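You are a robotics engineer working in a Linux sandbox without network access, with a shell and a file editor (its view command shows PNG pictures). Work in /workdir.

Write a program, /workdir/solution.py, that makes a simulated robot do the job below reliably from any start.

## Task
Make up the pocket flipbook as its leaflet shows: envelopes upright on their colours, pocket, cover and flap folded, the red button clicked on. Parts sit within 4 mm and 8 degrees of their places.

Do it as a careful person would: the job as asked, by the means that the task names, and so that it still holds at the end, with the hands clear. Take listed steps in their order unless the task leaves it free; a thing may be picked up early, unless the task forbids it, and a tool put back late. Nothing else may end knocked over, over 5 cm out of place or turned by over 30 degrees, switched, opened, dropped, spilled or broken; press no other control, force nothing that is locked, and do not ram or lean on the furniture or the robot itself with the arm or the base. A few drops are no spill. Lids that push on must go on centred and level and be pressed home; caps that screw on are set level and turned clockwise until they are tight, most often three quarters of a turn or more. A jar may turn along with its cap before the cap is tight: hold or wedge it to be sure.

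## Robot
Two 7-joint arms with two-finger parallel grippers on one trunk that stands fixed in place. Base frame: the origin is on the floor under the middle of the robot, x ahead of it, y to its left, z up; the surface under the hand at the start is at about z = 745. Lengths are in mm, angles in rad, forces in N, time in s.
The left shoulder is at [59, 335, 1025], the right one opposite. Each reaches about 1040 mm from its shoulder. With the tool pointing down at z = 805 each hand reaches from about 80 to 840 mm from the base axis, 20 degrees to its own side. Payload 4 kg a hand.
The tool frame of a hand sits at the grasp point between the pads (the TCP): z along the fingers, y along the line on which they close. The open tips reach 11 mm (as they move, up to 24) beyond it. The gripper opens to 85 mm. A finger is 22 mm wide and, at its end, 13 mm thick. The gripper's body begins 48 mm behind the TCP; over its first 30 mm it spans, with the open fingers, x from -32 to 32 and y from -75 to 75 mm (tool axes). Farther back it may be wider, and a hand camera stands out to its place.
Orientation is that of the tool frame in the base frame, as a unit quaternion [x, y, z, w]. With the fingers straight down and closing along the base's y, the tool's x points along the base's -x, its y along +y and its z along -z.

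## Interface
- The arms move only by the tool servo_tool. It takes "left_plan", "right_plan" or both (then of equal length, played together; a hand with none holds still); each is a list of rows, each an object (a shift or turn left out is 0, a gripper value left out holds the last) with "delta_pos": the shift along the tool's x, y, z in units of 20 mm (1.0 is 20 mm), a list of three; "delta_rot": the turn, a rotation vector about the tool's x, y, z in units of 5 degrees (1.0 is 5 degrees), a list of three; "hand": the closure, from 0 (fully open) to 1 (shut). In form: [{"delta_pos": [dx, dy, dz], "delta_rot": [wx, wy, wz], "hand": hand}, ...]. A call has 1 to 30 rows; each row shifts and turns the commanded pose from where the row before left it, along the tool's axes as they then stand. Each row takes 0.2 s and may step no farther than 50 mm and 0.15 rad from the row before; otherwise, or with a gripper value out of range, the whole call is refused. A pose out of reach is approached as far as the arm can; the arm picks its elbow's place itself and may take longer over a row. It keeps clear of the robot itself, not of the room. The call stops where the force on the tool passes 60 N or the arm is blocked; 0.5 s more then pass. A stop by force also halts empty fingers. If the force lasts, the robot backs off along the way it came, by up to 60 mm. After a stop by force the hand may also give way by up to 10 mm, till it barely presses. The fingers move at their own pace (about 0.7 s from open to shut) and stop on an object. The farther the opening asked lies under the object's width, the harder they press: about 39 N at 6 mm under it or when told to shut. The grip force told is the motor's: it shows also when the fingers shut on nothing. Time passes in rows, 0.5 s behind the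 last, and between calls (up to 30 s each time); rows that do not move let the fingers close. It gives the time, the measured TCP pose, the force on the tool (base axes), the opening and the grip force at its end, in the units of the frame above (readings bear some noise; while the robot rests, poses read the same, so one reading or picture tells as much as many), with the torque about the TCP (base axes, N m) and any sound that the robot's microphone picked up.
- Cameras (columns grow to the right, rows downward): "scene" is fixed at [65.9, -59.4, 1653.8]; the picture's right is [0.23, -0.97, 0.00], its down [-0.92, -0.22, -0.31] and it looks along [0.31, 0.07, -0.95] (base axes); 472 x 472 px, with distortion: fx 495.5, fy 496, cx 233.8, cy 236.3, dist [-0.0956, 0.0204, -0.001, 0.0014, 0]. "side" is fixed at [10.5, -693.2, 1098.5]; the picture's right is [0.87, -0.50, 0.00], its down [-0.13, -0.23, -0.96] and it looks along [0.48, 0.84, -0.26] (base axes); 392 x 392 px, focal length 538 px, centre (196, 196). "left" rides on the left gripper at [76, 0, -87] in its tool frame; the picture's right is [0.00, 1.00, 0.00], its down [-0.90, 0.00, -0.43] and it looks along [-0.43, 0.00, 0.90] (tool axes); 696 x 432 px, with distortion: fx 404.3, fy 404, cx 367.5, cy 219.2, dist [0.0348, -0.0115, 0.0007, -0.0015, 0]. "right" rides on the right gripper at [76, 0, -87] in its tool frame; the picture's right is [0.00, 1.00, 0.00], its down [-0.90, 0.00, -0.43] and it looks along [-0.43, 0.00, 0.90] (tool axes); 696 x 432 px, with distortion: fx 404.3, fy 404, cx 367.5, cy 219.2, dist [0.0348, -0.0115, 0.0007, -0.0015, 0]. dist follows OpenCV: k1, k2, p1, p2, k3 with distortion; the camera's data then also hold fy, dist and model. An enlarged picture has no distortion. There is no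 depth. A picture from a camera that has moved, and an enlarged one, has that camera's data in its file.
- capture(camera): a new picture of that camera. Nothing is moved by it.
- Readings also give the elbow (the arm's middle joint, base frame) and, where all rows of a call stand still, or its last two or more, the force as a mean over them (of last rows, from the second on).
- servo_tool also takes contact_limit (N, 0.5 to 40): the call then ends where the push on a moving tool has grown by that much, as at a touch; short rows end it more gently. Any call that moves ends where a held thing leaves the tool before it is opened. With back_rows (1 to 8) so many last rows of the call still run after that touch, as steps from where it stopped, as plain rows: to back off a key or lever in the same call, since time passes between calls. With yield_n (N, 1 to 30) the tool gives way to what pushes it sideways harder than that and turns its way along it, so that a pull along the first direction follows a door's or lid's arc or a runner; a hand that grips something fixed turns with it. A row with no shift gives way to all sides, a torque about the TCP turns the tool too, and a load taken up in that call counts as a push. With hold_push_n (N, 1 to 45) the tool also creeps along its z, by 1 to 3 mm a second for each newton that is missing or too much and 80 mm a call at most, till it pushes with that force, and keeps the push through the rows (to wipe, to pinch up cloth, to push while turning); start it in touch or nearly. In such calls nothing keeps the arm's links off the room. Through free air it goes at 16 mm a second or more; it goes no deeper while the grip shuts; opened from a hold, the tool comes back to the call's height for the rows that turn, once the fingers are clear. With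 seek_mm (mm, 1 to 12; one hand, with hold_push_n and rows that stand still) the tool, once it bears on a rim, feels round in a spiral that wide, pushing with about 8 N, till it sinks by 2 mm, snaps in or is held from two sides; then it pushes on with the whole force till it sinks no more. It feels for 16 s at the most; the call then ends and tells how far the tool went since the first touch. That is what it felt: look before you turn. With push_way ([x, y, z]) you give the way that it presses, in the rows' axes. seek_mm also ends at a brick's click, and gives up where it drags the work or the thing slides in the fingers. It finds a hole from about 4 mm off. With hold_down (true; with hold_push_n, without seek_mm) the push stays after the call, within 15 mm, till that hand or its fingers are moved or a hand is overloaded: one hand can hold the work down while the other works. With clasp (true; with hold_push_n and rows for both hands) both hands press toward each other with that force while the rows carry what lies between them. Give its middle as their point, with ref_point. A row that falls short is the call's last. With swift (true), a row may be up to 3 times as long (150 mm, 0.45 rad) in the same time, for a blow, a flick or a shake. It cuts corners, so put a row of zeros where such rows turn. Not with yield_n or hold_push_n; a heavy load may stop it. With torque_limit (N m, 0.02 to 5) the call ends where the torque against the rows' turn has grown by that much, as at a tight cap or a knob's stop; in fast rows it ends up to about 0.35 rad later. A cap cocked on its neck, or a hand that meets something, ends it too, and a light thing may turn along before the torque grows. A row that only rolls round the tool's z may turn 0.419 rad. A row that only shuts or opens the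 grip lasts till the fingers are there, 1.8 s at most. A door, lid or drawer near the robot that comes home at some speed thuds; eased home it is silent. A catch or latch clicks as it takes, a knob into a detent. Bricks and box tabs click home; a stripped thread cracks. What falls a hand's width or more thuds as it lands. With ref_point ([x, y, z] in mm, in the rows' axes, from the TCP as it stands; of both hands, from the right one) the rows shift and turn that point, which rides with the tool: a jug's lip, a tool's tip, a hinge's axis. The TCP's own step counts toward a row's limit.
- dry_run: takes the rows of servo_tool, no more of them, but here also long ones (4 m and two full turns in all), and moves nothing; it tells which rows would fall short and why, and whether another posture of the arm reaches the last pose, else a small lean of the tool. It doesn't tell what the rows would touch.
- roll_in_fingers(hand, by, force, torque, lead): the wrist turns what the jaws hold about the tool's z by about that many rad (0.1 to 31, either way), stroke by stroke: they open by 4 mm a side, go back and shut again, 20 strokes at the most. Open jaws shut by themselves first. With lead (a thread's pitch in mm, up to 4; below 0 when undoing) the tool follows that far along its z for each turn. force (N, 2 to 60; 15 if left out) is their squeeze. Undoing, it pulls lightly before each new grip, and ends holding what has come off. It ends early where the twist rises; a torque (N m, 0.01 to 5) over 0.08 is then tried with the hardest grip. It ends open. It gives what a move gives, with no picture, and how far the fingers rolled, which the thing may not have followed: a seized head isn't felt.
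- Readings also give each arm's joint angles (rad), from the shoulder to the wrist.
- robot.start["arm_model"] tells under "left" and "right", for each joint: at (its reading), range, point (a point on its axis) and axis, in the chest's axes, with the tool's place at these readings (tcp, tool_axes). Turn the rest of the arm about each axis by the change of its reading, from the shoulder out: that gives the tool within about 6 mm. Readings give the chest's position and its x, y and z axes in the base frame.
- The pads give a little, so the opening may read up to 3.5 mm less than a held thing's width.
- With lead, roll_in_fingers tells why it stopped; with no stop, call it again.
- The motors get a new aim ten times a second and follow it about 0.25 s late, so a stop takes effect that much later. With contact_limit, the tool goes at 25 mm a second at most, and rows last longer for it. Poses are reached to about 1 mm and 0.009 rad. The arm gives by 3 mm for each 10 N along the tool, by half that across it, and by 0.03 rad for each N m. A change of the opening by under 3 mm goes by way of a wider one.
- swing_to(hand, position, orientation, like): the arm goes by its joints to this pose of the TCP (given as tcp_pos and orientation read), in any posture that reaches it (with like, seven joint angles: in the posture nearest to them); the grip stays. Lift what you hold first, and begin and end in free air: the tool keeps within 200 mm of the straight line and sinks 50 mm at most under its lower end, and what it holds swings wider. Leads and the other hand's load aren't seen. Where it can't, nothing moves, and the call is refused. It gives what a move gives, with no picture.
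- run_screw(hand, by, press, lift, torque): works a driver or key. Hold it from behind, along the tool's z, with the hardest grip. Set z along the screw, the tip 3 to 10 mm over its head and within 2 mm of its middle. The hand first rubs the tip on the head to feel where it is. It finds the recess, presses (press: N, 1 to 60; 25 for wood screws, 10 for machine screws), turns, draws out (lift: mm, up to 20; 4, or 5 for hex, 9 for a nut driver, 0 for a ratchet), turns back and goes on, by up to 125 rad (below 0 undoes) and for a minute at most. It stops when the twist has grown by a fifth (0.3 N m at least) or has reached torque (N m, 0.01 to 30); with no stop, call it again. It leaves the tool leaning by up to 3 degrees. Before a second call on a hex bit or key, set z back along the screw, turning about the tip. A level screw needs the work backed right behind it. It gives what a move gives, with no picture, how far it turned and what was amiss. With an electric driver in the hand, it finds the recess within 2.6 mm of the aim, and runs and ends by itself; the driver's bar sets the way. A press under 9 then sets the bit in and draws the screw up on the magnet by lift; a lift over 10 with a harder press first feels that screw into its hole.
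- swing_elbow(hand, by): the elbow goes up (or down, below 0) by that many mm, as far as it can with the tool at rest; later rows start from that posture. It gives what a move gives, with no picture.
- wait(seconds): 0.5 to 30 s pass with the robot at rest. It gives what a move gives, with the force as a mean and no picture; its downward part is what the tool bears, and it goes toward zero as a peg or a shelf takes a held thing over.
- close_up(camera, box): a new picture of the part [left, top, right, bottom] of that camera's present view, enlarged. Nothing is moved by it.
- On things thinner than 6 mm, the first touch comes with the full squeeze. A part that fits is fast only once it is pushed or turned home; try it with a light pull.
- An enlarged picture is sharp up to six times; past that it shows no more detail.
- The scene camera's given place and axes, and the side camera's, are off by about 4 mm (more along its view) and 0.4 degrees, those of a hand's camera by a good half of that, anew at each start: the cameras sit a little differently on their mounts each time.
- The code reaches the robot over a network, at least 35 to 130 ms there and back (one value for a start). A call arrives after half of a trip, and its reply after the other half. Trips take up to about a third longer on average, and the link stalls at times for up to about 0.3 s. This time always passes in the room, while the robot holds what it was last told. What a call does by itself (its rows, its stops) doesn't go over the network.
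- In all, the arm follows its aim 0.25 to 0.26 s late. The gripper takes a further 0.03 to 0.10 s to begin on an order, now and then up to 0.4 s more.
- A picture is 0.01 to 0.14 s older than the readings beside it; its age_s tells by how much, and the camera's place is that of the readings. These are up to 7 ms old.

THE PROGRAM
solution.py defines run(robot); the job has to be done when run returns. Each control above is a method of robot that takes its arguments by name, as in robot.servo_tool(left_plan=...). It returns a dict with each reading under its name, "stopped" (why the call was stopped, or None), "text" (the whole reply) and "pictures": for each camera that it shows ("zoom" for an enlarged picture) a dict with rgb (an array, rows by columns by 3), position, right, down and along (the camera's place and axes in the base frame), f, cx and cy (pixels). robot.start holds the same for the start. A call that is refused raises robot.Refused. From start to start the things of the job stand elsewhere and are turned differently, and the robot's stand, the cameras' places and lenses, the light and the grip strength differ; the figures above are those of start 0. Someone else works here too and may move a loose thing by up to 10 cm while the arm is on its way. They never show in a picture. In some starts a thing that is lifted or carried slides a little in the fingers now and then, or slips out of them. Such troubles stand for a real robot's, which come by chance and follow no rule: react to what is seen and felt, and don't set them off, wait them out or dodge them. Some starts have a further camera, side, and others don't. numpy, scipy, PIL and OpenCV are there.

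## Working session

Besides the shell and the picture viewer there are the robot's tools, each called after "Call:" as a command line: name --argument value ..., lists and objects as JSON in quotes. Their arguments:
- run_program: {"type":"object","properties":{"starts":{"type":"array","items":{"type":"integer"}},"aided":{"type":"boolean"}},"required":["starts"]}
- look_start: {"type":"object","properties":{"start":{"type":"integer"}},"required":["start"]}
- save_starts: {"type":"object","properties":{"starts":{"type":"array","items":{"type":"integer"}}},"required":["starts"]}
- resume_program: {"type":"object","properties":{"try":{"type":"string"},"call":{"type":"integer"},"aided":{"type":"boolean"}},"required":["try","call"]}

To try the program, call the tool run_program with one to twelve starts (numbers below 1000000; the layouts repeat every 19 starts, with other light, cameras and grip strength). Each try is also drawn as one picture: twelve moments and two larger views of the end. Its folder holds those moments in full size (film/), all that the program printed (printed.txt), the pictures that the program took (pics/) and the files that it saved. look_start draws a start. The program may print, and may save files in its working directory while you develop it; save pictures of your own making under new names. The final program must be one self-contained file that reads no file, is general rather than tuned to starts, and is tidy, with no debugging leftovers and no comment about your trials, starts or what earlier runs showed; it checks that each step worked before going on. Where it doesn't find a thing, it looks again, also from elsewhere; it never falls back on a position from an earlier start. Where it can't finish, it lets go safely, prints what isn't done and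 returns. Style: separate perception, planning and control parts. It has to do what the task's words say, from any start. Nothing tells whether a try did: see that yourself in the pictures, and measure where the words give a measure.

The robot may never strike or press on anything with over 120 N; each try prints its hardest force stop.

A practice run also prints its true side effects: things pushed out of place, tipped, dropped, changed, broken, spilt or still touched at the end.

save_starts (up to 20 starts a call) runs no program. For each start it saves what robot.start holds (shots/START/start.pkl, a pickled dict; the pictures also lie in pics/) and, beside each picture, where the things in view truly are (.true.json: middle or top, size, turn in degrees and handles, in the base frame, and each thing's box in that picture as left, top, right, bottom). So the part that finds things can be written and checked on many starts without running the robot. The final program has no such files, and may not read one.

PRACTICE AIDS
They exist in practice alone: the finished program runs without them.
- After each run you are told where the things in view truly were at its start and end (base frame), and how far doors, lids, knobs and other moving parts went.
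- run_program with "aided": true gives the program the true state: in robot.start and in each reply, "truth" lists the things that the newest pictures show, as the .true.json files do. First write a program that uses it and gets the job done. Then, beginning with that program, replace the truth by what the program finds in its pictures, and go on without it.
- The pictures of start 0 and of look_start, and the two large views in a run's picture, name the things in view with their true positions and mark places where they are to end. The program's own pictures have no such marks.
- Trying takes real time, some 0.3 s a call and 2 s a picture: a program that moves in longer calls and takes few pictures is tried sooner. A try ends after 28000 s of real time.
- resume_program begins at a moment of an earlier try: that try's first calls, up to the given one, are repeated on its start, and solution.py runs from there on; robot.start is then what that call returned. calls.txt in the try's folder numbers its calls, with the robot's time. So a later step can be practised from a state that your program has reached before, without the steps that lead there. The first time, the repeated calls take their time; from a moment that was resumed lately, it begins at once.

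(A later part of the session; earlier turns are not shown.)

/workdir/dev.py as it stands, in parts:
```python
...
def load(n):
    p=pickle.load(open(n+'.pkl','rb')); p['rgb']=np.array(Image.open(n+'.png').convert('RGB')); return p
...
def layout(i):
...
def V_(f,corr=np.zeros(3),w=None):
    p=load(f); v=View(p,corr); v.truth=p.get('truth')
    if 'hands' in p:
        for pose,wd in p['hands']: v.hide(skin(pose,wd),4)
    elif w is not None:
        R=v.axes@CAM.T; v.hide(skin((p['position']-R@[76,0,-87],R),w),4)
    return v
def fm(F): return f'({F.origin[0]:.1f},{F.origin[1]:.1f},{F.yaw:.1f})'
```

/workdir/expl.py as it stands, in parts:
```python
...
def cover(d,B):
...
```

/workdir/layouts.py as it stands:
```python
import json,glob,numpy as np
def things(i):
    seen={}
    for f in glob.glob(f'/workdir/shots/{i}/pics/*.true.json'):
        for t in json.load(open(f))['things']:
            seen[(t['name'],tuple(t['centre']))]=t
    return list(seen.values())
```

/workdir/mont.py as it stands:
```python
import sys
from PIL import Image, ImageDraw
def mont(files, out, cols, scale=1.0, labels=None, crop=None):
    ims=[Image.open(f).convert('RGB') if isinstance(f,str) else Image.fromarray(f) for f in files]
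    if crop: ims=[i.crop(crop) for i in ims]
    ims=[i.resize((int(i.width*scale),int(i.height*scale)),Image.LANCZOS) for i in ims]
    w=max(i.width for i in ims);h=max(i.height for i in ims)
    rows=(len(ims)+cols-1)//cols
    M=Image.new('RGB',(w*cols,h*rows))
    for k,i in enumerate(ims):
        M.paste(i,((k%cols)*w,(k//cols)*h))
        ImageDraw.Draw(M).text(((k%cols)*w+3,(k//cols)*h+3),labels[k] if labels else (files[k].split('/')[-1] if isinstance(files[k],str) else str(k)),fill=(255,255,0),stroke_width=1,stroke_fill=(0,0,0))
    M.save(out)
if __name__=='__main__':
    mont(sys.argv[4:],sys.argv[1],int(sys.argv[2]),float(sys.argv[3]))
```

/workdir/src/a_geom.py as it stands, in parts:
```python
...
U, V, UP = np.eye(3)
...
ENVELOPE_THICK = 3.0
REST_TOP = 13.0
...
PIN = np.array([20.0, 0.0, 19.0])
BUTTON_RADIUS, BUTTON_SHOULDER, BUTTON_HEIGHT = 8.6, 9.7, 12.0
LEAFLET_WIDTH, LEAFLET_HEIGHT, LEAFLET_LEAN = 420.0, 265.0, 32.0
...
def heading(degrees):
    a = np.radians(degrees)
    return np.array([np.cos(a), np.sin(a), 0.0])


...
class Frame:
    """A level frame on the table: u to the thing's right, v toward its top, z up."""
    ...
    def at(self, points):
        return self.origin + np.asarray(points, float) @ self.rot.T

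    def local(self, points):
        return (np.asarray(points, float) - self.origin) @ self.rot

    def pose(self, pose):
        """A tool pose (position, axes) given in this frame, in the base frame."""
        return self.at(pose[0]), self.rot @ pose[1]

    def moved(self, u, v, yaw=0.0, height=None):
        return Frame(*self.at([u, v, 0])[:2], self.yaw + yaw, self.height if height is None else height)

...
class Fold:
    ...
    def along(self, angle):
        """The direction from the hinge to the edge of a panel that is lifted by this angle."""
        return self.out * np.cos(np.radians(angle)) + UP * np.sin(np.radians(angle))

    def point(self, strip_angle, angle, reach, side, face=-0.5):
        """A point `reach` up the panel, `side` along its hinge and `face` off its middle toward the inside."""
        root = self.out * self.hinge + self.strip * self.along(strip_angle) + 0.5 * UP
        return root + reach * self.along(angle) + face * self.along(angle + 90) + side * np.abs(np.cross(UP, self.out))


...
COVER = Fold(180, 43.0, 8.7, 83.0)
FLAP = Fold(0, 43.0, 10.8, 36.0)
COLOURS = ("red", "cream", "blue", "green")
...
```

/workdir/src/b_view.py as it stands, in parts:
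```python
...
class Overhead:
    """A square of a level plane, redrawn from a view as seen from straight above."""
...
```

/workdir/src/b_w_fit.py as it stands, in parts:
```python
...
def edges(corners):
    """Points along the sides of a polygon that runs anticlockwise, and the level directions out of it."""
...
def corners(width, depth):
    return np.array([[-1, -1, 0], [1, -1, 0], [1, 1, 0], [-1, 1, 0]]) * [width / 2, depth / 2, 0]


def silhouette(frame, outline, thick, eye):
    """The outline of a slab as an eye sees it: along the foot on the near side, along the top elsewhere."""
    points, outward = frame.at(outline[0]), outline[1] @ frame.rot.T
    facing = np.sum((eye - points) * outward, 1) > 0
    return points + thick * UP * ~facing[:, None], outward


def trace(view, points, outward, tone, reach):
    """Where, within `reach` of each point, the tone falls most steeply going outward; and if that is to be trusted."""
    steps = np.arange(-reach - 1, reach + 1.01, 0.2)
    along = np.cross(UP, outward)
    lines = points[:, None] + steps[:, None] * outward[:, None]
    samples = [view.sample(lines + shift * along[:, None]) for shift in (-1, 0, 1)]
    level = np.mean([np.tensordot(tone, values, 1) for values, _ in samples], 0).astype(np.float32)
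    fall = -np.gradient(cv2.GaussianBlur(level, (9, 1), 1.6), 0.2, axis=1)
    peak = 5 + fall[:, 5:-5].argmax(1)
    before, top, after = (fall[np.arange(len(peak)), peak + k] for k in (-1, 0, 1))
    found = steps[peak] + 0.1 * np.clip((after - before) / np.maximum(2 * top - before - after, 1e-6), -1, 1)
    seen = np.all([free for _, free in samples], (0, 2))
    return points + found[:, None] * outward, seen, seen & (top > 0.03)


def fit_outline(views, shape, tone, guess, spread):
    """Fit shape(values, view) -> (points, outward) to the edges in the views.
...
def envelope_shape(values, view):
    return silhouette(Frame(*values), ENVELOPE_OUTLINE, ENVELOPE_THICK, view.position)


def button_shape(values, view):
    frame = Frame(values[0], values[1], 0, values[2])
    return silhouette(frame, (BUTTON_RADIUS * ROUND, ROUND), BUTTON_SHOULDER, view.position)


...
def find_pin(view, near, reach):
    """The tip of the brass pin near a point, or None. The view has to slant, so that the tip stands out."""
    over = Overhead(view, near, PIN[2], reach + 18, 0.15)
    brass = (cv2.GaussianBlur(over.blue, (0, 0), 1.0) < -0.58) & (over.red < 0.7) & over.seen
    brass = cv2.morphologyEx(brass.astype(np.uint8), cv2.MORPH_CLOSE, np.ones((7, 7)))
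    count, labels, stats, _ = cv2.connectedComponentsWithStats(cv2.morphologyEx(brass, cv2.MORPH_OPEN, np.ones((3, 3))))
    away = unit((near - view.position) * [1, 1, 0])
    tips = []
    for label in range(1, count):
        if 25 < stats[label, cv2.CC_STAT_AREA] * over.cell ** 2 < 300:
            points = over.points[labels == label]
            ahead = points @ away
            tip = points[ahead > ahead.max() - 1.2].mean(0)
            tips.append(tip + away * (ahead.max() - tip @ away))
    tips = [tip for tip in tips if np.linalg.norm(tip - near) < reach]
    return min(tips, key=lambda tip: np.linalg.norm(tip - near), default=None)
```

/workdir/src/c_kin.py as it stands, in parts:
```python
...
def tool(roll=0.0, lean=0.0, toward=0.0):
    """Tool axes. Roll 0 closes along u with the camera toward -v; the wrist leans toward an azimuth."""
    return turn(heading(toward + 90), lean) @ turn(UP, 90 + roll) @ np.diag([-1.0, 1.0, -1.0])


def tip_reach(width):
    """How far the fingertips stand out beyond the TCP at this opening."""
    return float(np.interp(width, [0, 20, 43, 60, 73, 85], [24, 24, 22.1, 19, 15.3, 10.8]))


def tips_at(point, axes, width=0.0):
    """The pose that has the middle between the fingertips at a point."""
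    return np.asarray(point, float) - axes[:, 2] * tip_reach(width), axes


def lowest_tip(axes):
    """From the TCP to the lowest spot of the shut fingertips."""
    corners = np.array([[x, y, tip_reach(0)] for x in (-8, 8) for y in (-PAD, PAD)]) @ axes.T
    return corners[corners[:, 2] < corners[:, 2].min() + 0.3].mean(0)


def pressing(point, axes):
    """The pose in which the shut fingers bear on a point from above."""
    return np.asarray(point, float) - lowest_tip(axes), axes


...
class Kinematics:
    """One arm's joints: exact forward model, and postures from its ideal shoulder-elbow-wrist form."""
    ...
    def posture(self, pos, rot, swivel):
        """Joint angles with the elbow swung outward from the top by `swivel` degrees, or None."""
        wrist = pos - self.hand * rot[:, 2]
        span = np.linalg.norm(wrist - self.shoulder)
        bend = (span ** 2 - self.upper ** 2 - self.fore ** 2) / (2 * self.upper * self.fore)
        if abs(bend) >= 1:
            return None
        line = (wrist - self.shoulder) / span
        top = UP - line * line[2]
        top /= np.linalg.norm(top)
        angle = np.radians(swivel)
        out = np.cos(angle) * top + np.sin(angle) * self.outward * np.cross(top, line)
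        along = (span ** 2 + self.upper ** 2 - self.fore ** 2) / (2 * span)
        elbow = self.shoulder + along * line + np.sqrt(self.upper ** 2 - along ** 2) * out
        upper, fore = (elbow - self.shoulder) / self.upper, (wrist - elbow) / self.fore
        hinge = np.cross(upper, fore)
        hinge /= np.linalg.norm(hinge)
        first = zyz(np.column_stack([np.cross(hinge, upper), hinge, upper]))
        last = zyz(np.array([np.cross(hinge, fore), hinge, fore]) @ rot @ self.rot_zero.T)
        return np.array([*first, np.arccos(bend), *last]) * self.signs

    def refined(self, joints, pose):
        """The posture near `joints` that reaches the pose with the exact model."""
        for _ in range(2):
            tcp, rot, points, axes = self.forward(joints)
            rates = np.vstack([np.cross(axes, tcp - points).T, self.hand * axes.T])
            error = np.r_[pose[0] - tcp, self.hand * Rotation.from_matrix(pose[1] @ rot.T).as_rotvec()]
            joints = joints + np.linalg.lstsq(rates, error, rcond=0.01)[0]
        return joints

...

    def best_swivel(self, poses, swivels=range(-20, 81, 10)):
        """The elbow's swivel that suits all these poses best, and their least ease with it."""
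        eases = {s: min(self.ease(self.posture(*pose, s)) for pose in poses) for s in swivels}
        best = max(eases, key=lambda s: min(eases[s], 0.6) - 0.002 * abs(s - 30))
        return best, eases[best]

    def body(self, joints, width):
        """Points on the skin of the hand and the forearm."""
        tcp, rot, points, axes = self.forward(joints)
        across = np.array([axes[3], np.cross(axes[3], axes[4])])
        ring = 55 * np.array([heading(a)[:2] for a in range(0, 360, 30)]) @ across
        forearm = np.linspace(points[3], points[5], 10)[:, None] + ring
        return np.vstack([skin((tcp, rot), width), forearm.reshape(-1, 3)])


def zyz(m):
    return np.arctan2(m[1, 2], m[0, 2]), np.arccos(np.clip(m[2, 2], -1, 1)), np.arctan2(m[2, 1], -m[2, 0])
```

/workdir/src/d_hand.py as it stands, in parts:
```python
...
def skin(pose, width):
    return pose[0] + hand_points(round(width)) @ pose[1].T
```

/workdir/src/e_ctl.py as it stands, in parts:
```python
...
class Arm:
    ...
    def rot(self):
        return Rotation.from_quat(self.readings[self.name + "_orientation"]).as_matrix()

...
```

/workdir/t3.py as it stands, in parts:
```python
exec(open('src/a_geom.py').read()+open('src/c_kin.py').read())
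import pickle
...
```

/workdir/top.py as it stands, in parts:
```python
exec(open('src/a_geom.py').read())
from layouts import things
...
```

View /workdir/view/a.png

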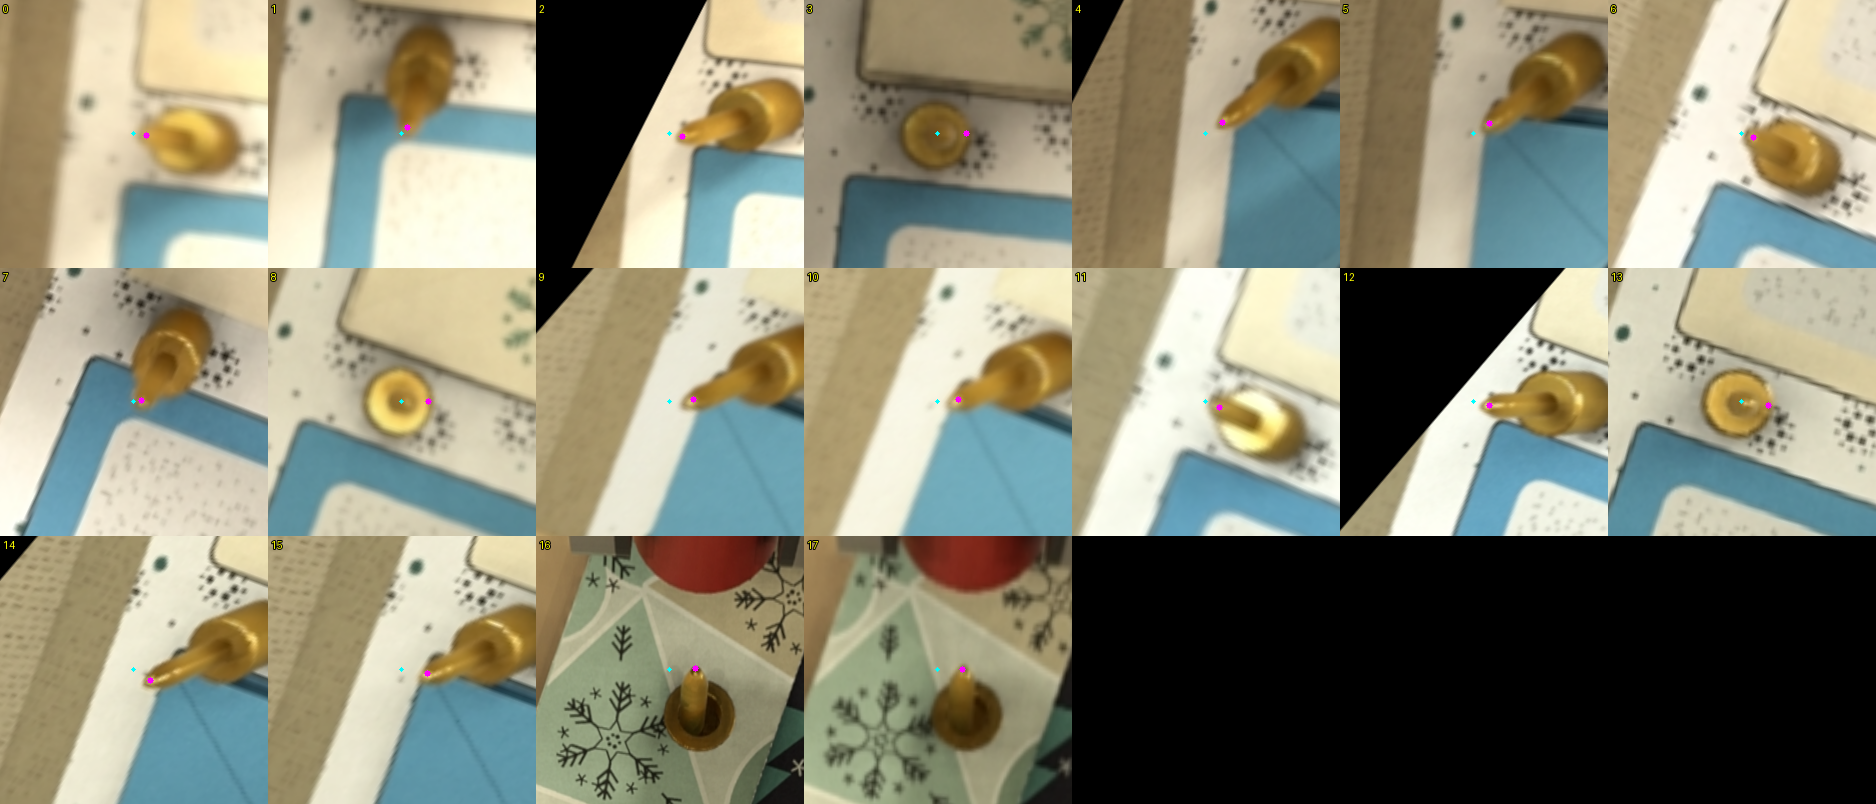

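```bash
cd /workdir; python3 - <<'E'
s=open('src/b_w_fit.py').read()
a=s.index('def silhouette'); b=s.index('def trace')
s=s[:a]+'''def silhouette(frame, outline, profile, eye):
    """The outline of a low solid as an eye sees it. Its profile lists (inset, height) from the foot up."""
    points, outward = frame.at(outline[0]), outline[1] @ frame.rot.T
    slant = np.sum((points - eye) * outward, 1) / (eye[2] - frame.origin[2])
    inset, height = np.array(profile, float).T
    edge = (slant[:, None] * height - inset).argmax(1)
    return points - inset[edge, None] * outward + height[edge, None] * UP, outward


'''+s[b:]
s=s.replace("ENVELOPE_OUTLINE, ENVELOPE_THICK, view","ENVELOPE_OUTLINE, [(0, 0), (0, ENVELOPE_THICK)], view").replace("BUTTON_SHOULDER, view","BUTTON_PROFILE, view")
s=s.replace("Overhead(view, near, PIN[2], reach","Overhead(view, near, PIN_SEEN, reach").replace("if np.linalg.norm(tip - near) < reach","if np.linalg.norm((tip - near)[:2]) < reach")
open('src/b_w_fit.py','w').write(s)
s=open('src/a_geom.py').read()
s=s.replace("BUTTON_RADIUS, BUTTON_SHOULDER, BUTTON_HEIGHT = 8.6, 9.7, 12.0","PIN_SEEN = 17.3\nBUTTON_RADIUS, BUTTON_HEIGHT = 8.6, 12.0\nBUTTON_PROFILE = [(0, 0), (0, 9.3), (0.8, 10.6), (2.5, 11.5), (5, 12)]")
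open('src/a_geom.py','w').write(s)
E
cat > t10.py <<'E'
exec(open('dev.py').read())
B=Frame(485.8,-32,-108.8)
for prof in ([(0, 0), (0, 9.3), (0.8, 10.6), (2.5, 11.5), (5, 12)],[(0,0),(0,9),(.5,10.5),(1.5,11.5),(3,12)],[(0,0),(0,9.5),(.4,10.8),(1.2,11.6),(2.5,12)]):
  BUTTON_PROFILE=prof
  for n,g in(('above',[*B.at(PIN)[:2],38]),('near',[*B.at(PIN)[:2],23]),('held',[338.5,55,39])):
    v=V_('runs/044_start12/'+n)
    x,q=fit_outline([v],button_shape,(1,0,0),g,[20,20,5]); print(x-g,q)
    P,N=button_shape(x,v); F,s,g=trace(v,P,N,(1,0,0),1.5); print(np.round(((F-P)*N).sum(1)*10).astype(int))
E
python3 t10.py 2>&1
```

```text
[4.83 3.02 5.81] 0.9333333333333333
[  0   0   0   0   0   0   0   1   0 -16 -15  -3  -2   0   2   1   1   0  -1  -1   0   1   2   1   1   1   0  -1  -1   0   1   0  -3  -4  -8   1   0   0   0   0   0   0
   0   0   0]
[4.96 1.62 5.63] 0.9555555555555556
[  0   1   1   1   1   0   0   0  -2 -14  -5  -5  -3  -1   2   1   2   2   2   1   1   0   1   1   0  -1  -1  -1   0   0   1  -1  -3  -4 -10   5   0  -1   0   0   0   1
   1   1   0]
[-1.06  4.02  4.32] 1.0
[ 0  0  0  0  0  0  0  0  0  0  0  0  0  0  0  0  0  0  0 -2 -2 -1  1  2  2  1  1  0  0 -1 -1 -1 -1 -1 -1 -1 -1  0  1  2  2  0 -2 -3  3]
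[3.92 3.11 4.87] 0.9555555555555556
[  0   0   0   0   0   0   0   1   0 -16 -15  -2   0   1   1   2   2   1  -1  -2  -1  -1   0   0   0   0   0   0   0   0   1   2  -2  -3  -8   1   0   0   1   1   0   0
   0   0   0]
[4.04 1.71 4.67] 0.9111111111111111
[  0   0   0   1   0   0   0   0  -1 -14 -12  -4  -2   1   1   2   2   3   2   0  -1  -1  -1  -1  -1  -1  -1   1   1   0   1   1  -1  -3  -9   6   0   0   0   0   0   0
   0   0   0]
[-1.36  3.23  3.44] 1.0
[ 1  0  0  0  0  0  0  0 -1  0 -1  0  0  0  0  0  0  0  1 -1 -1  0  3  2  1  2  2 -1 -2 -2 -2 -3 -3 -2 -2 -1  0  1  2  2  2  1 -1 -2  3]
[2.85 3.19 3.76] 0.9777777777777777
[ -1  -1  -1  -1   0   0   0   1   1 -16 -14  -1   0   1   1   1   1   1  -1  -2  -1  -1   0   0   0   0   0  -1   0   0   0   1  -1  -2   5   2   1   1   1   0   0   0
   0   0  -1]
[2.9  1.82 3.5 ] 0.9111111111111111
[  0   0   0   0   0   0   0   0   0 -13 -12  -3  -1   1   1   1   2   3   2   0  -1  -1  -1  -1  -1  -1  -1   0   0   0   0   1   0  -2  -8   7   0   0   0   0   0   0
   0   0   0]
[-1.73  2.24  2.35] 1.0
[ 1  1  0  0  0 -1 -1 -1 -1 -1 -1 -1 -1 -1  0  0  0  1  1  0  0  1  2  1  1  1  1 -1 -2 -2 -3 -3 -3 -2 -2 -2  0  1  1  1  2  3  0 -1  4]
```

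```bash
cd /workdir; python3 - <<'E'
s=open('src/c_kin.py').read()
a=s.index('    def best_swivel'); b=s.index('    def body')
s=s[:a]+'''    def ease_along(self, poses, swivel):
        """The least ease of poses that follow each other, below 0 if a joint would have to pass its stop."""
        postures = [self.posture(*pose, swivel) for pose in poses]
        ease = min(map(self.ease, postures))
        return -0.5 if ease > 0 and np.ptp(postures, axis=0).max() > np.pi else ease

    def best_swivel(self, poses, swivels=range(-20, 81, 10)):
        """The elbow's swivel that suits all these poses best, and their least ease with it."""
        eases = {swivel: self.ease_along(poses, swivel) for swivel in swivels}
        best = max(eases, key=lambda swivel: min(eases[swivel], 0.6) - 0.002 * abs(swivel - 30))
        return best, eases[best]

    def strain(self, poses):
        """A cost, in the units of mm of clearance, that grows as the poses come near the arm's limits."""
        return 100 * max(0.0, 0.3 - self.best_swivel(poses, (0, 35, 70))[1])

'''+s[b:]
s=s.replace('''        if abs(bend) >= 1:
            return None
''','''        if abs(bend) >= 1:
            return None
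''')
s=s.replace('np.cross(','cross(')
s=s.replace('''def zyz(m):''','''def cross(a, b):
    """np.cross for two single vectors, and much quicker."""
    return np.array([a[1] * b[2] - a[2] * b[1], a[2] * b[0] - a[0] * b[2], a[0] * b[1] - a[1] * b[0]])


def zyz(m):''').replace("cross(axes, tcp - points)","np.cross(axes, tcp - points)")
open('src/c_kin.py','w').write(s)
E
cat > src/d_plan.py <<'E'


def fork(point, axes, width, fold):
    """The pose of open fingers whose outer one, seen from the book, has its inner tip at a point."""
    return point - axes @ [0, np.sign(axes[:, 1] @ fold.out) * width / 2, tip_reach(width)], axes


def behind(fold, axes, strip_angle, angle, reach, side):
    """The pose in which the shut fingers touch a panel's outside."""
    tips = np.array([[x, y, z] for x in (-9, 9) for y, z in ((-5, 24), (5, 24), (-12.5, 17.5), (12.5, 17.5))])
    depth = ((tips @ axes.T - lowest_tip(axes)) @ fold.along(angle + 90)).max()
    return pressing(fold.point(strip_angle, angle, reach, side, -0.5 - depth), axes)


def pinching(strip_angle, angle):
    """The pose in which the fingers pinch the raised cover."""
    return tips_at(COVER.point(strip_angle, angle, 50, COVER_SIDE, 1.6), tool(0, 90 - angle, 180))


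def over_button(point, azimuth, lean):
    """The pose that holds the button with its foot at a point; the wrist and its camera lean toward the azimuth."""
    return tips_at(np.asarray(point, float) + 4.8 * UP, tool(azimuth + 90, lean, azimuth))


def flap_axes(azimuth):
    """The right hand's axes as it lays the flap down and holds it, leaning far out of the button's way."""
    return tool(azimuth + 112, 40, azimuth)


# The hands' axes and places at the book, in its frame.
BOOK_HOLD = pressing([-4, 35, 4], tool(0, 25, 180))
POCKET_SIDE, COVER_SIDE, SWEEP_SIDE, FLAP_SIDE, FLAP_HOLD_SIDE = 33.0, 30.0, 36.0, -22.0, -37.0
POCKET_LIFT_AXES, POCKET_AXES, SWEEP_AXES = tool(75, 12, 0), tool(75, 32, 0), tool(-8, 32, 160)
POCKET_START = pressing([POCKET_SIDE, -119.5, 4], POCKET_LIFT_AXES)
POCKET_HOLD = pressing([29, -38, 5], POCKET_AXES)
FLAP_HOLD = pressing([72, 20, 1], POCKET_AXES)
COVER_HOLD = pressing([-6, SWEEP_SIDE, 10], SWEEP_AXES)
COVER_CREASE = fork(np.array([-141, COVER_SIDE, 0]), tool(0, 8, 180), 64, COVER)
COVER_FORK = fork(COVER.point(0, 6, 92, COVER_SIDE), tool(0, 25, 180), 50, COVER)
FLAP_CREASE = fork(np.array([95.5, FLAP_SIDE, 0]), tool(0, 8, 0), 24, FLAP)
FLAP_FORK = fork(np.array([96, FLAP_SIDE, 8]), tool(0, 25, 0), 36, FLAP)
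BUTTON_LEAN = 17.0
FLAP_AZIMUTHS = (-90, -105, -120)


def flap_sweep(azimuth):
    return [pressing(point, flap_axes(azimuth)) for point in ([80, FLAP_HOLD_SIDE, 22], [21, FLAP_HOLD_SIDE, 13])]


def button_press(azimuth):
    """The left hand's pose with the button home, while the right one holds the flap leaning toward the azimuth."""
    return over_button([*PIN[:2], 12.5], azimuth + 195, BUTTON_LEAN)


def stations(azimuth):
    """The runs of poses that the folding takes, as (hand, opening, poses)."""
    return [("left", 0, [BOOK_HOLD, COVER_HOLD]), ("left", 64, [COVER_CREASE]), ("left", 50, [COVER_FORK]),
            ("right", 0, [POCKET_START, POCKET_HOLD, FLAP_HOLD]), ("right", 30, [FLAP_CREASE, FLAP_FORK]),
            ("right", 0, flap_sweep(azimuth)), ("left", 18, [button_press(azimuth)])]


def thinned(points, gap):
    return points[np.unique(np.round(points / gap), axis=0, return_index=True)[1]]


@lru_cache(None)
def working_space(azimuth):
    """Points of the space that the hands take up during the folding, in the book's frame."""
    points = np.vstack([skin(pose, width) for _, width, poses in stations(azimuth) for pose in poses])
    low = points[:, 2] < 30
    return np.vstack([thinned(points[low], 3), thinned(points[~low & (points[:, 2] < LEAFLET_HEIGHT)], 14)])


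def open_book_blocks(book):
    """The open book as blocks: (frame of the middle, half width, half depth, height)."""
    return [(book.moved(-46, 0), 89, 60, 10), (book.moved(65, 0), 23, 45, 14), (book.moved(27, -80), 11, 19, 13),
            (book.moved(0, -69), 39, 9, 6), (book.moved(*PIN[:2]), 5, 5, PIN[2])]


def closed_book_blocks(book):
    return [(book, 45, 62, PIN[2])]


def button_blocks(button):
    return [(button, BUTTON_RADIUS, BUTTON_RADIUS, BUTTON_HEIGHT)]


def block_gap(points, blocks):
    gaps = [np.linalg.norm(np.maximum(beyond, 0), axis=1) + np.minimum(beyond.max(1), 0)
            for frame, *size in blocks for beyond in [np.abs(frame.local(points)) - size]]
    return min((gap.min() for gap in gaps), default=np.inf)


def footprint(blocks):
    return np.vstack([frame.at(edges(corners(2 * width, 2 * depth))[0][::3]) for frame, width, depth, _ in blocks])


def shortfall(gap, wanted):
    return max(0.0, wanted - gap)


class Room:
    """What stands round the book: the rests, the leaflet, and a kit of tall parts left of the left rest."""

    def __init__(self, book, envelopes, button, leaflet):
        self.leaflet = leaflet
        self.rests = [(Frame(*e.origin[:2], e.yaw), 26, 40, REST_TOP) for e in envelopes if e.height == REST_TOP]
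        self.kit, known = [], [footprint(open_book_blocks(book) + button_blocks(button) + self.rests)]
        left = [frame.origin for frame, *_ in self.rests if book.local(frame.origin)[0] < -40]
        if left:
            self.kit = [(Frame(*np.mean(left, 0)[:2], (leaflet or book).yaw).moved(-260, 50), 200, 220, 120)]
        if leaflet:
            known.append(leaflet.at([[-LEAFLET_WIDTH / 2, 0, 0], [LEAFLET_WIDTH / 2, 0, 0]]))
        self.table = ConvexHull(np.vstack(known)[:, :2]).equations

    def gap(self, points, more=()):
        gap = block_gap(points, [*self.rests, *more])
        if self.leaflet:
            u, v, z = self.leaflet.local(points).T
            cos, sin, _ = heading(LEAFLET_LEAN)
            beyond = [np.abs(u) - LEAFLET_WIDTH / 2, z * sin - v * cos, z - LEAFLET_HEIGHT, v - 200]
            gap = min(gap, np.max(beyond, 0).min())
        return gap

    def overhang(self, points):
        """How far points lie outside the part of the table that is known from the things on it."""
        return max(0.0, (np.atleast_2d(points)[:, :2] @ self.table[:, :2].T + self.table[:, 2]).max())


class Planner:
    """Chooses places, grips and routes."""

    def __init__(self, models, room):
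        self.models, self.room = models, room

    def book_cost(self, book, azimuth):
        strain = sum(self.models[hand].strain([book.pose(pose) for pose in poses])
                     for hand, _, poses in stations(azimuth))
        return (strain + 2 * shortfall(self.room.gap(book.at(working_space(azimuth))), 7)
                + 2 * shortfall(self.room.gap(footprint(open_book_blocks(book)) + 6 * UP), 3)
                + 0.5 * self.room.overhang(book.at([[-145, 30, 0], [100, -22, 0], [-43, -60, 0], [43, -60, 0]])))

    def book_place(self, book):
        """Where near its place the book leaves both hands room and reach, and the flap hand's lean for it."""
        def cost(move):
            u, v, yaw, azimuth = move
            if np.hypot(u, v) > 38 or abs(yaw) > 22 or azimuth not in FLAP_AZIMUTHS:
                return np.inf
            return (self.book_cost(book.moved(u, v, yaw), azimuth) + 0.02 * np.hypot(u, v) + 0.06 * abs(yaw)
                    - 0.02 * azimuth)

        cost = lru_cache(None)(cost)
        best = (0, 0, 0, FLAP_AZIMUTHS[1])
        for size in (12, 6, 3):
            steps = [np.array([size * u, size * v, 0, 0]) for u in (-1, 0, 1) for v in (-1, 0, 1)]
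            steps += [sign * np.array(step) for sign in (1, -1) for step in ([0, 0, size // 3 * 2, 0], [0, 0, 0, 15])]
            while (better := min((tuple(best + step) for step in steps), key=cost)) != best \
                    and cost(better) < cost(best):
                best = better
        stay = min(((0, 0, 0, azimuth) for azimuth in FLAP_AZIMUTHS), key=cost)
        if cost(stay) < cost(best) + 2:
            best = stay
        return book.moved(*best[:3]), int(best[3])
E
cat > t11.py <<'E'
exec(open('dev.py').read())
s=pickle.load(open('shots/12/start.pkl','rb'))
M={h:Kinematics(s['arm_model'][h],np.array(s['chest position'])) for h in('left','right')}
LF={3:(583,-96,-90),4:(676,-222,-135),6:(616,145,-93),9:(566,108,-85),10:(610,25,-95),12:(619,-1,-99),15:(575,-66,-91)}
def room(i):
    l=layout(i); lf=l['leaflet'] or Frame(*LF[i]); return l,Room(l['book'],[l[c] for c in COLOURS],l['button'],lf)
if __name__=='__main__':
  for az in FLAP_AZIMUTHS:
    c=skin(flap_sweep(az)[1],0); far=np.linalg.norm(c-[21,-37,13],axis=1)>50; t=cKDTree(skin(button_press(az),18)); Lc=cKDTree(skin(COVER_HOLD,0))
    print(az,'button',t.query(c[far])[0].min().round(),t.query(c[~far])[0].min().round(),'cover',[Lc.query(skin(p,0))[0].min().round() for p in flap_sweep(az)+[FLAP_HOLD]],'low',c[far,2].min().round())
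  for i in range(19):
    l,r=room(i); P=Planner(M,r); t=time.time(); B,az=P.book_place(l['book'])
    print(i,fm(l['book']),l['book'].local(B.origin)[:2],round(B.yaw-l['book'].yaw),az,f'cost {P.book_cost(l["book"],az):.0f}->{P.book_cost(B,az):.1f} gap {r.gap(B.at(working_space(az))):.1f}',np.array([M[h].best_swivel([B.pose(p) for p in ps])[1] for h,_,ps in stations(az)]),f'{time.time()-t:.1f}s')
E
python3 t11.py
```

```text
-90 button 29.0 11.0 cover [np.float64(78.0), np.float64(42.0), np.float64(45.0)] low 37.0
-105 button 30.0 13.0 cover [np.float64(68.0), np.float64(39.0), np.float64(45.0)] low 37.0
-120 button 28.0 11.0 cover [np.float64(46.0), np.float64(23.0), np.float64(45.0)] low 37.0
0 (326.0,0.0,-69.0) [24. 24.] -6 -120 cost 74->19.2 gap 7.4 [0.59 0.71 0.3  0.4  0.73 0.46 0.9 ] 1.0s
1 (380.0,-39.0,-78.0) [-12.   0.] -16 -105 cost 90->0.0 gap 9.3 [0.58 0.6  0.74 0.35 0.49 0.55 0.92] 1.2s
2 (360.0,-34.0,-102.0) [-6.  9.] 8 -105 cost 52->0.0 gap 11.8 [0.7  0.6  0.73 0.31 0.42 0.5  0.93] 0.8s
3 (452.0,-33.0,-86.0) [33. 18.] 14 -120 cost 53->0.0 gap 7.3 [0.65 0.66 0.6  0.55 0.6  0.49 0.67] 1.2s
4 (521.0,-45.0,-111.0) [-18.  15.] 16 -90 cost 10->0.0 gap 20.9 [0.57 0.59 0.64 0.52 0.63 0.82 0.55] 1.3s
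5 (381.0,-38.0,-96.0) [-12.   3.] 0 -105 cost 23->0.0 gap 7.4 [0.59 0.62 0.6  0.4  0.5  0.65 0.9 ] 0.8s
6 (456.0,78.0,-67.0) [-9.  3.] 0 -90 cost 16->0.0 gap 7.8 [0.62 0.72 0.72 0.6  0.63 0.72 0.82] 0.7s
7 (372.0,70.0,-110.0) [0. 0.] 0 -90 cost 0->0.0 gap 21.4 [0.64 0.64 0.64 0.51 0.51 0.73 0.84] 0.7s
8 (342.0,-61.0,-105.0) [-18.  33.] 10 -105 cost 126->2.4 gap 9.1 [0.6  0.62 0.59 0.28 0.41 0.36 0.88] 1.0s
9 (387.0,105.0,-99.0) [ 6. -0.] 0 -90 cost 10->0.0 gap 7.7 [0.65 0.6  0.64 0.66 0.63 0.79 0.83] 0.7s
10 (428.0,43.0,-67.0) [0. 0.] 0 -105 cost 0->0.0 gap 11.8 [0.6  0.71 0.53 0.55 0.66 0.54 0.89] 0.5s
11 (373.0,-65.0,-92.0) [-33.  -9.] 0 -105 cost 42->0.0 gap 7.8 [0.68 0.59 0.72 0.3  0.43 0.4  0.92] 0.8s
12 (481.0,-29.0,-109.0) [0. 0.] 0 -90 cost 0->0.0 gap 31.3 [0.47 0.65 0.63 0.55 0.58 0.82 0.7 ] 0.8s
13 (381.0,-88.0,-74.0) [27. 24.] -16 -120 cost 93->21.1 gap 7.8 [0.61 0.68 0.6  0.23 0.72 0.33 0.64] 1.2s
14 (382.0,-55.0,-86.0) [-15.  -6.] -8 -105 cost 62->0.0 gap 9.6 [0.58 0.61 0.74 0.31 0.44 0.42 0.91] 0.9s
15 (430.0,-76.0,-97.0) [0. 0.] -8 -105 cost 36->0.0 gap 7.0 [0.59 0.66 0.72 0.41 0.52 0.7  0.68] 0.6s
16 (429.0,-41.0,-100.0) [0. 0.] 0 -90 cost 0->0.1 gap 21.4 [0.69 0.6  0.69 0.39 0.72 0.3  0.86] 0.6s
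17 (437.0,-16.0,-104.0) [0. 0.] 0 -90 cost 0->0.0 gap 17.2 [0.65 0.61 0.63 0.57 0.75 0.7  0.85] 0.6s
18 (354.0,-19.0,-94.0) [-3.  9.] 0 -105 cost 9->0.0 gap 8.9 [0.69 0.58 0.73 0.3  0.38 0.61 0.91] 0.6s
```

```bash
cd /workdir; cat > t12.py <<'E'
__name__='x'; exec(open('t11.py').read())
for i,mv,az in((0,(24,24,-6),-120),(0,(20,30,-18),-105),(0,(10,36,-18),-105),(13,(27,24,-16),-120),(13,(20,30,-20),-120),(13,(20,30,-20),-105),(13,(20,30,-10),-120)):
    l,r=room(i); B=l['book'].moved(*mv)
    print(i,mv,az,np.array([M[h].strain([B.pose(p) for p in ps]) for h,_,ps in stations(az)]),r.gap(B.at(working_space(az))).round(),r.gap(footprint(open_book_blocks(B))+6*UP).round(),round(r.overhang(B.at([[-145, 30, 0], [100, -22, 0], [-43, -60, 0], [43, -60, 0]]))),[M[h].best_swivel([B.pose(p) for p in ps])[0] for h,_,ps in stations(az)])
for i,mv in((0,(24,24,-6)),(13,(27,24,-16)),(8,(-18,33,10))):
    l,r=room(i); B=l['book'].moved(*mv)
    for p in(POCKET_START,POCKET_HOLD,FLAP_HOLD,COVER_FORK,*flap_sweep(-120)):
        m=M['left' if p is COVER_FORK else 'right']; print(i,np.array([m.ease(m.posture(*B.pose(p),s)) for s in(-20,0,20,35,50,70,80)]),m.posture(*B.pose(p),35))
print(M['right'].range.T)
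E
python3 t12.py
```

```text
0 (24, 24, -6) -120 [ 0.    0.    0.   19.24  0.    0.    0.  ] 7.0 31.0 0 [70, 50, 50, -20, 70, 30, 30]
0 (20, 30, -18) -105 [ 0.    0.    0.   12.94  0.    0.    0.  ] 8.0 30.0 0 [70, 50, 70, -20, 70, 30, 30]
0 (10, 36, -18) -105 [ 0.    0.    0.   10.36  0.    0.    0.  ] -1.0 19.0 0 [70, 50, 70, -20, 70, 30, 30]
13 (27, 24, -16) -120 [ 0.   0.   0.  21.1  0.   0.   0. ] 8.0 33.0 0 [60, 40, 60, -10, 70, 30, 30]
13 (20, 30, -20) -120 [ 0.    0.    0.   22.69  0.    0.    0.  ] 9.0 22.0 0 [60, 30, 60, -20, 70, 30, 30]
13 (20, 30, -20) -105 [ 0.    0.    0.   22.69  0.   26.11  0.  ] 9.0 22.0 0 [60, 30, 60, -20, 70, 30, 30]
13 (20, 30, -10) -120 [ 0.    0.    0.   17.86  0.    7.61  0.  ] -1.0 21.0 0 [70, 40, 60, -20, 60, 30, 30]
0 [0.4  0.11 0.09 0.34 0.4  0.4  0.4 ] [ 0.1   0.76 -0.96  2.4   1.34  0.44  2.56]
0 [ 0.72  0.47  0.14  0.04 -0.06  0.07  0.1 ] [-0.22  0.89 -0.83  2.26  0.41  0.14 -2.34]
0 [0.76 0.54 0.29 0.23 0.35 0.16 0.08] [-0.31  0.92 -0.8   2.08  0.16  0.33 -1.97]
0 [0.3  0.28 0.01 0.17 0.3  0.3  0.3 ] [-0.33  0.79 -0.92  2.43  2.01  0.27  0.56]
0 [ 0.25  0.46  0.46  0.46  0.46  0.12 -0.05] [ 0.71  0.9  -0.82  2.38  1.56  1.31  0.45]
0 [ 0.31  0.63  0.77  0.72  0.47  0.12 -0.05] [ 0.83  0.94 -0.79  2.21  1.49  1.32  0.52]
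13 [0.23 0.09 0.07 0.23 0.23 0.23 0.23] [-0.16  0.75 -0.97  2.45  1.44  0.43  2.44]
13 [ 0.64  0.46  0.12  0.   -0.01  0.12  0.15] [-0.51  0.88 -0.84  2.32  0.56  0.1  -2.48]
13 [0.75 0.53 0.26 0.2  0.33 0.12 0.05] [-0.6   0.91 -0.81  2.13  0.18  0.3  -1.98]
13 [0.59 0.35 0.2  0.26 0.45 0.75 0.82] [-0.1   0.89 -0.83  1.95  0.65  0.36  2.11]
13 [ 0.25  0.33  0.33  0.33  0.33  0.12 -0.05] [ 0.49  0.9  -0.82  2.42  1.55  1.31  0.38]
13 [ 0.3   0.62  0.77  0.72  0.47  0.12 -0.05] [ 0.6   0.93 -0.79  2.25  1.47  1.32  0.46]
8 [0.31 0.03 0.12 0.31 0.31 0.31 0.31] [ 0.13  0.76 -0.96  2.43  1.54  0.48  1.99]
8 [0.28 0.28 0.15 0.11 0.28 0.28 0.28] [-0.28  0.87 -0.84  2.44  2.69  0.21  1.4 ]
8 [ 0.69  0.45  0.1  -0.03  0.22  0.29  0.29] [-0.46  0.89 -0.83  2.3   1.2   0.07  3.07]
8 [ 0.69  0.42 -0.06  0.26  0.44  0.74  0.82] [-0.24  0.86 -0.85  2.05  0.56  0.36  2.35]
8 [ 0.38  0.66  0.74  0.71  0.46  0.12 -0.05] [ 0.69  0.91 -0.81  2.24  1.32  1.33  0.38]
8 [ 0.5   0.73  0.8   0.68  0.44  0.11 -0.06] [ 0.77  0.96 -0.78  2.05  1.29  1.36  0.49]
[[-3.05 -2.2  -3.05  0.03 -3.05 -2.04 -3.05]
 [ 3.05  2.2   3.05  2.53  3.05  2.04  3.05]]
```

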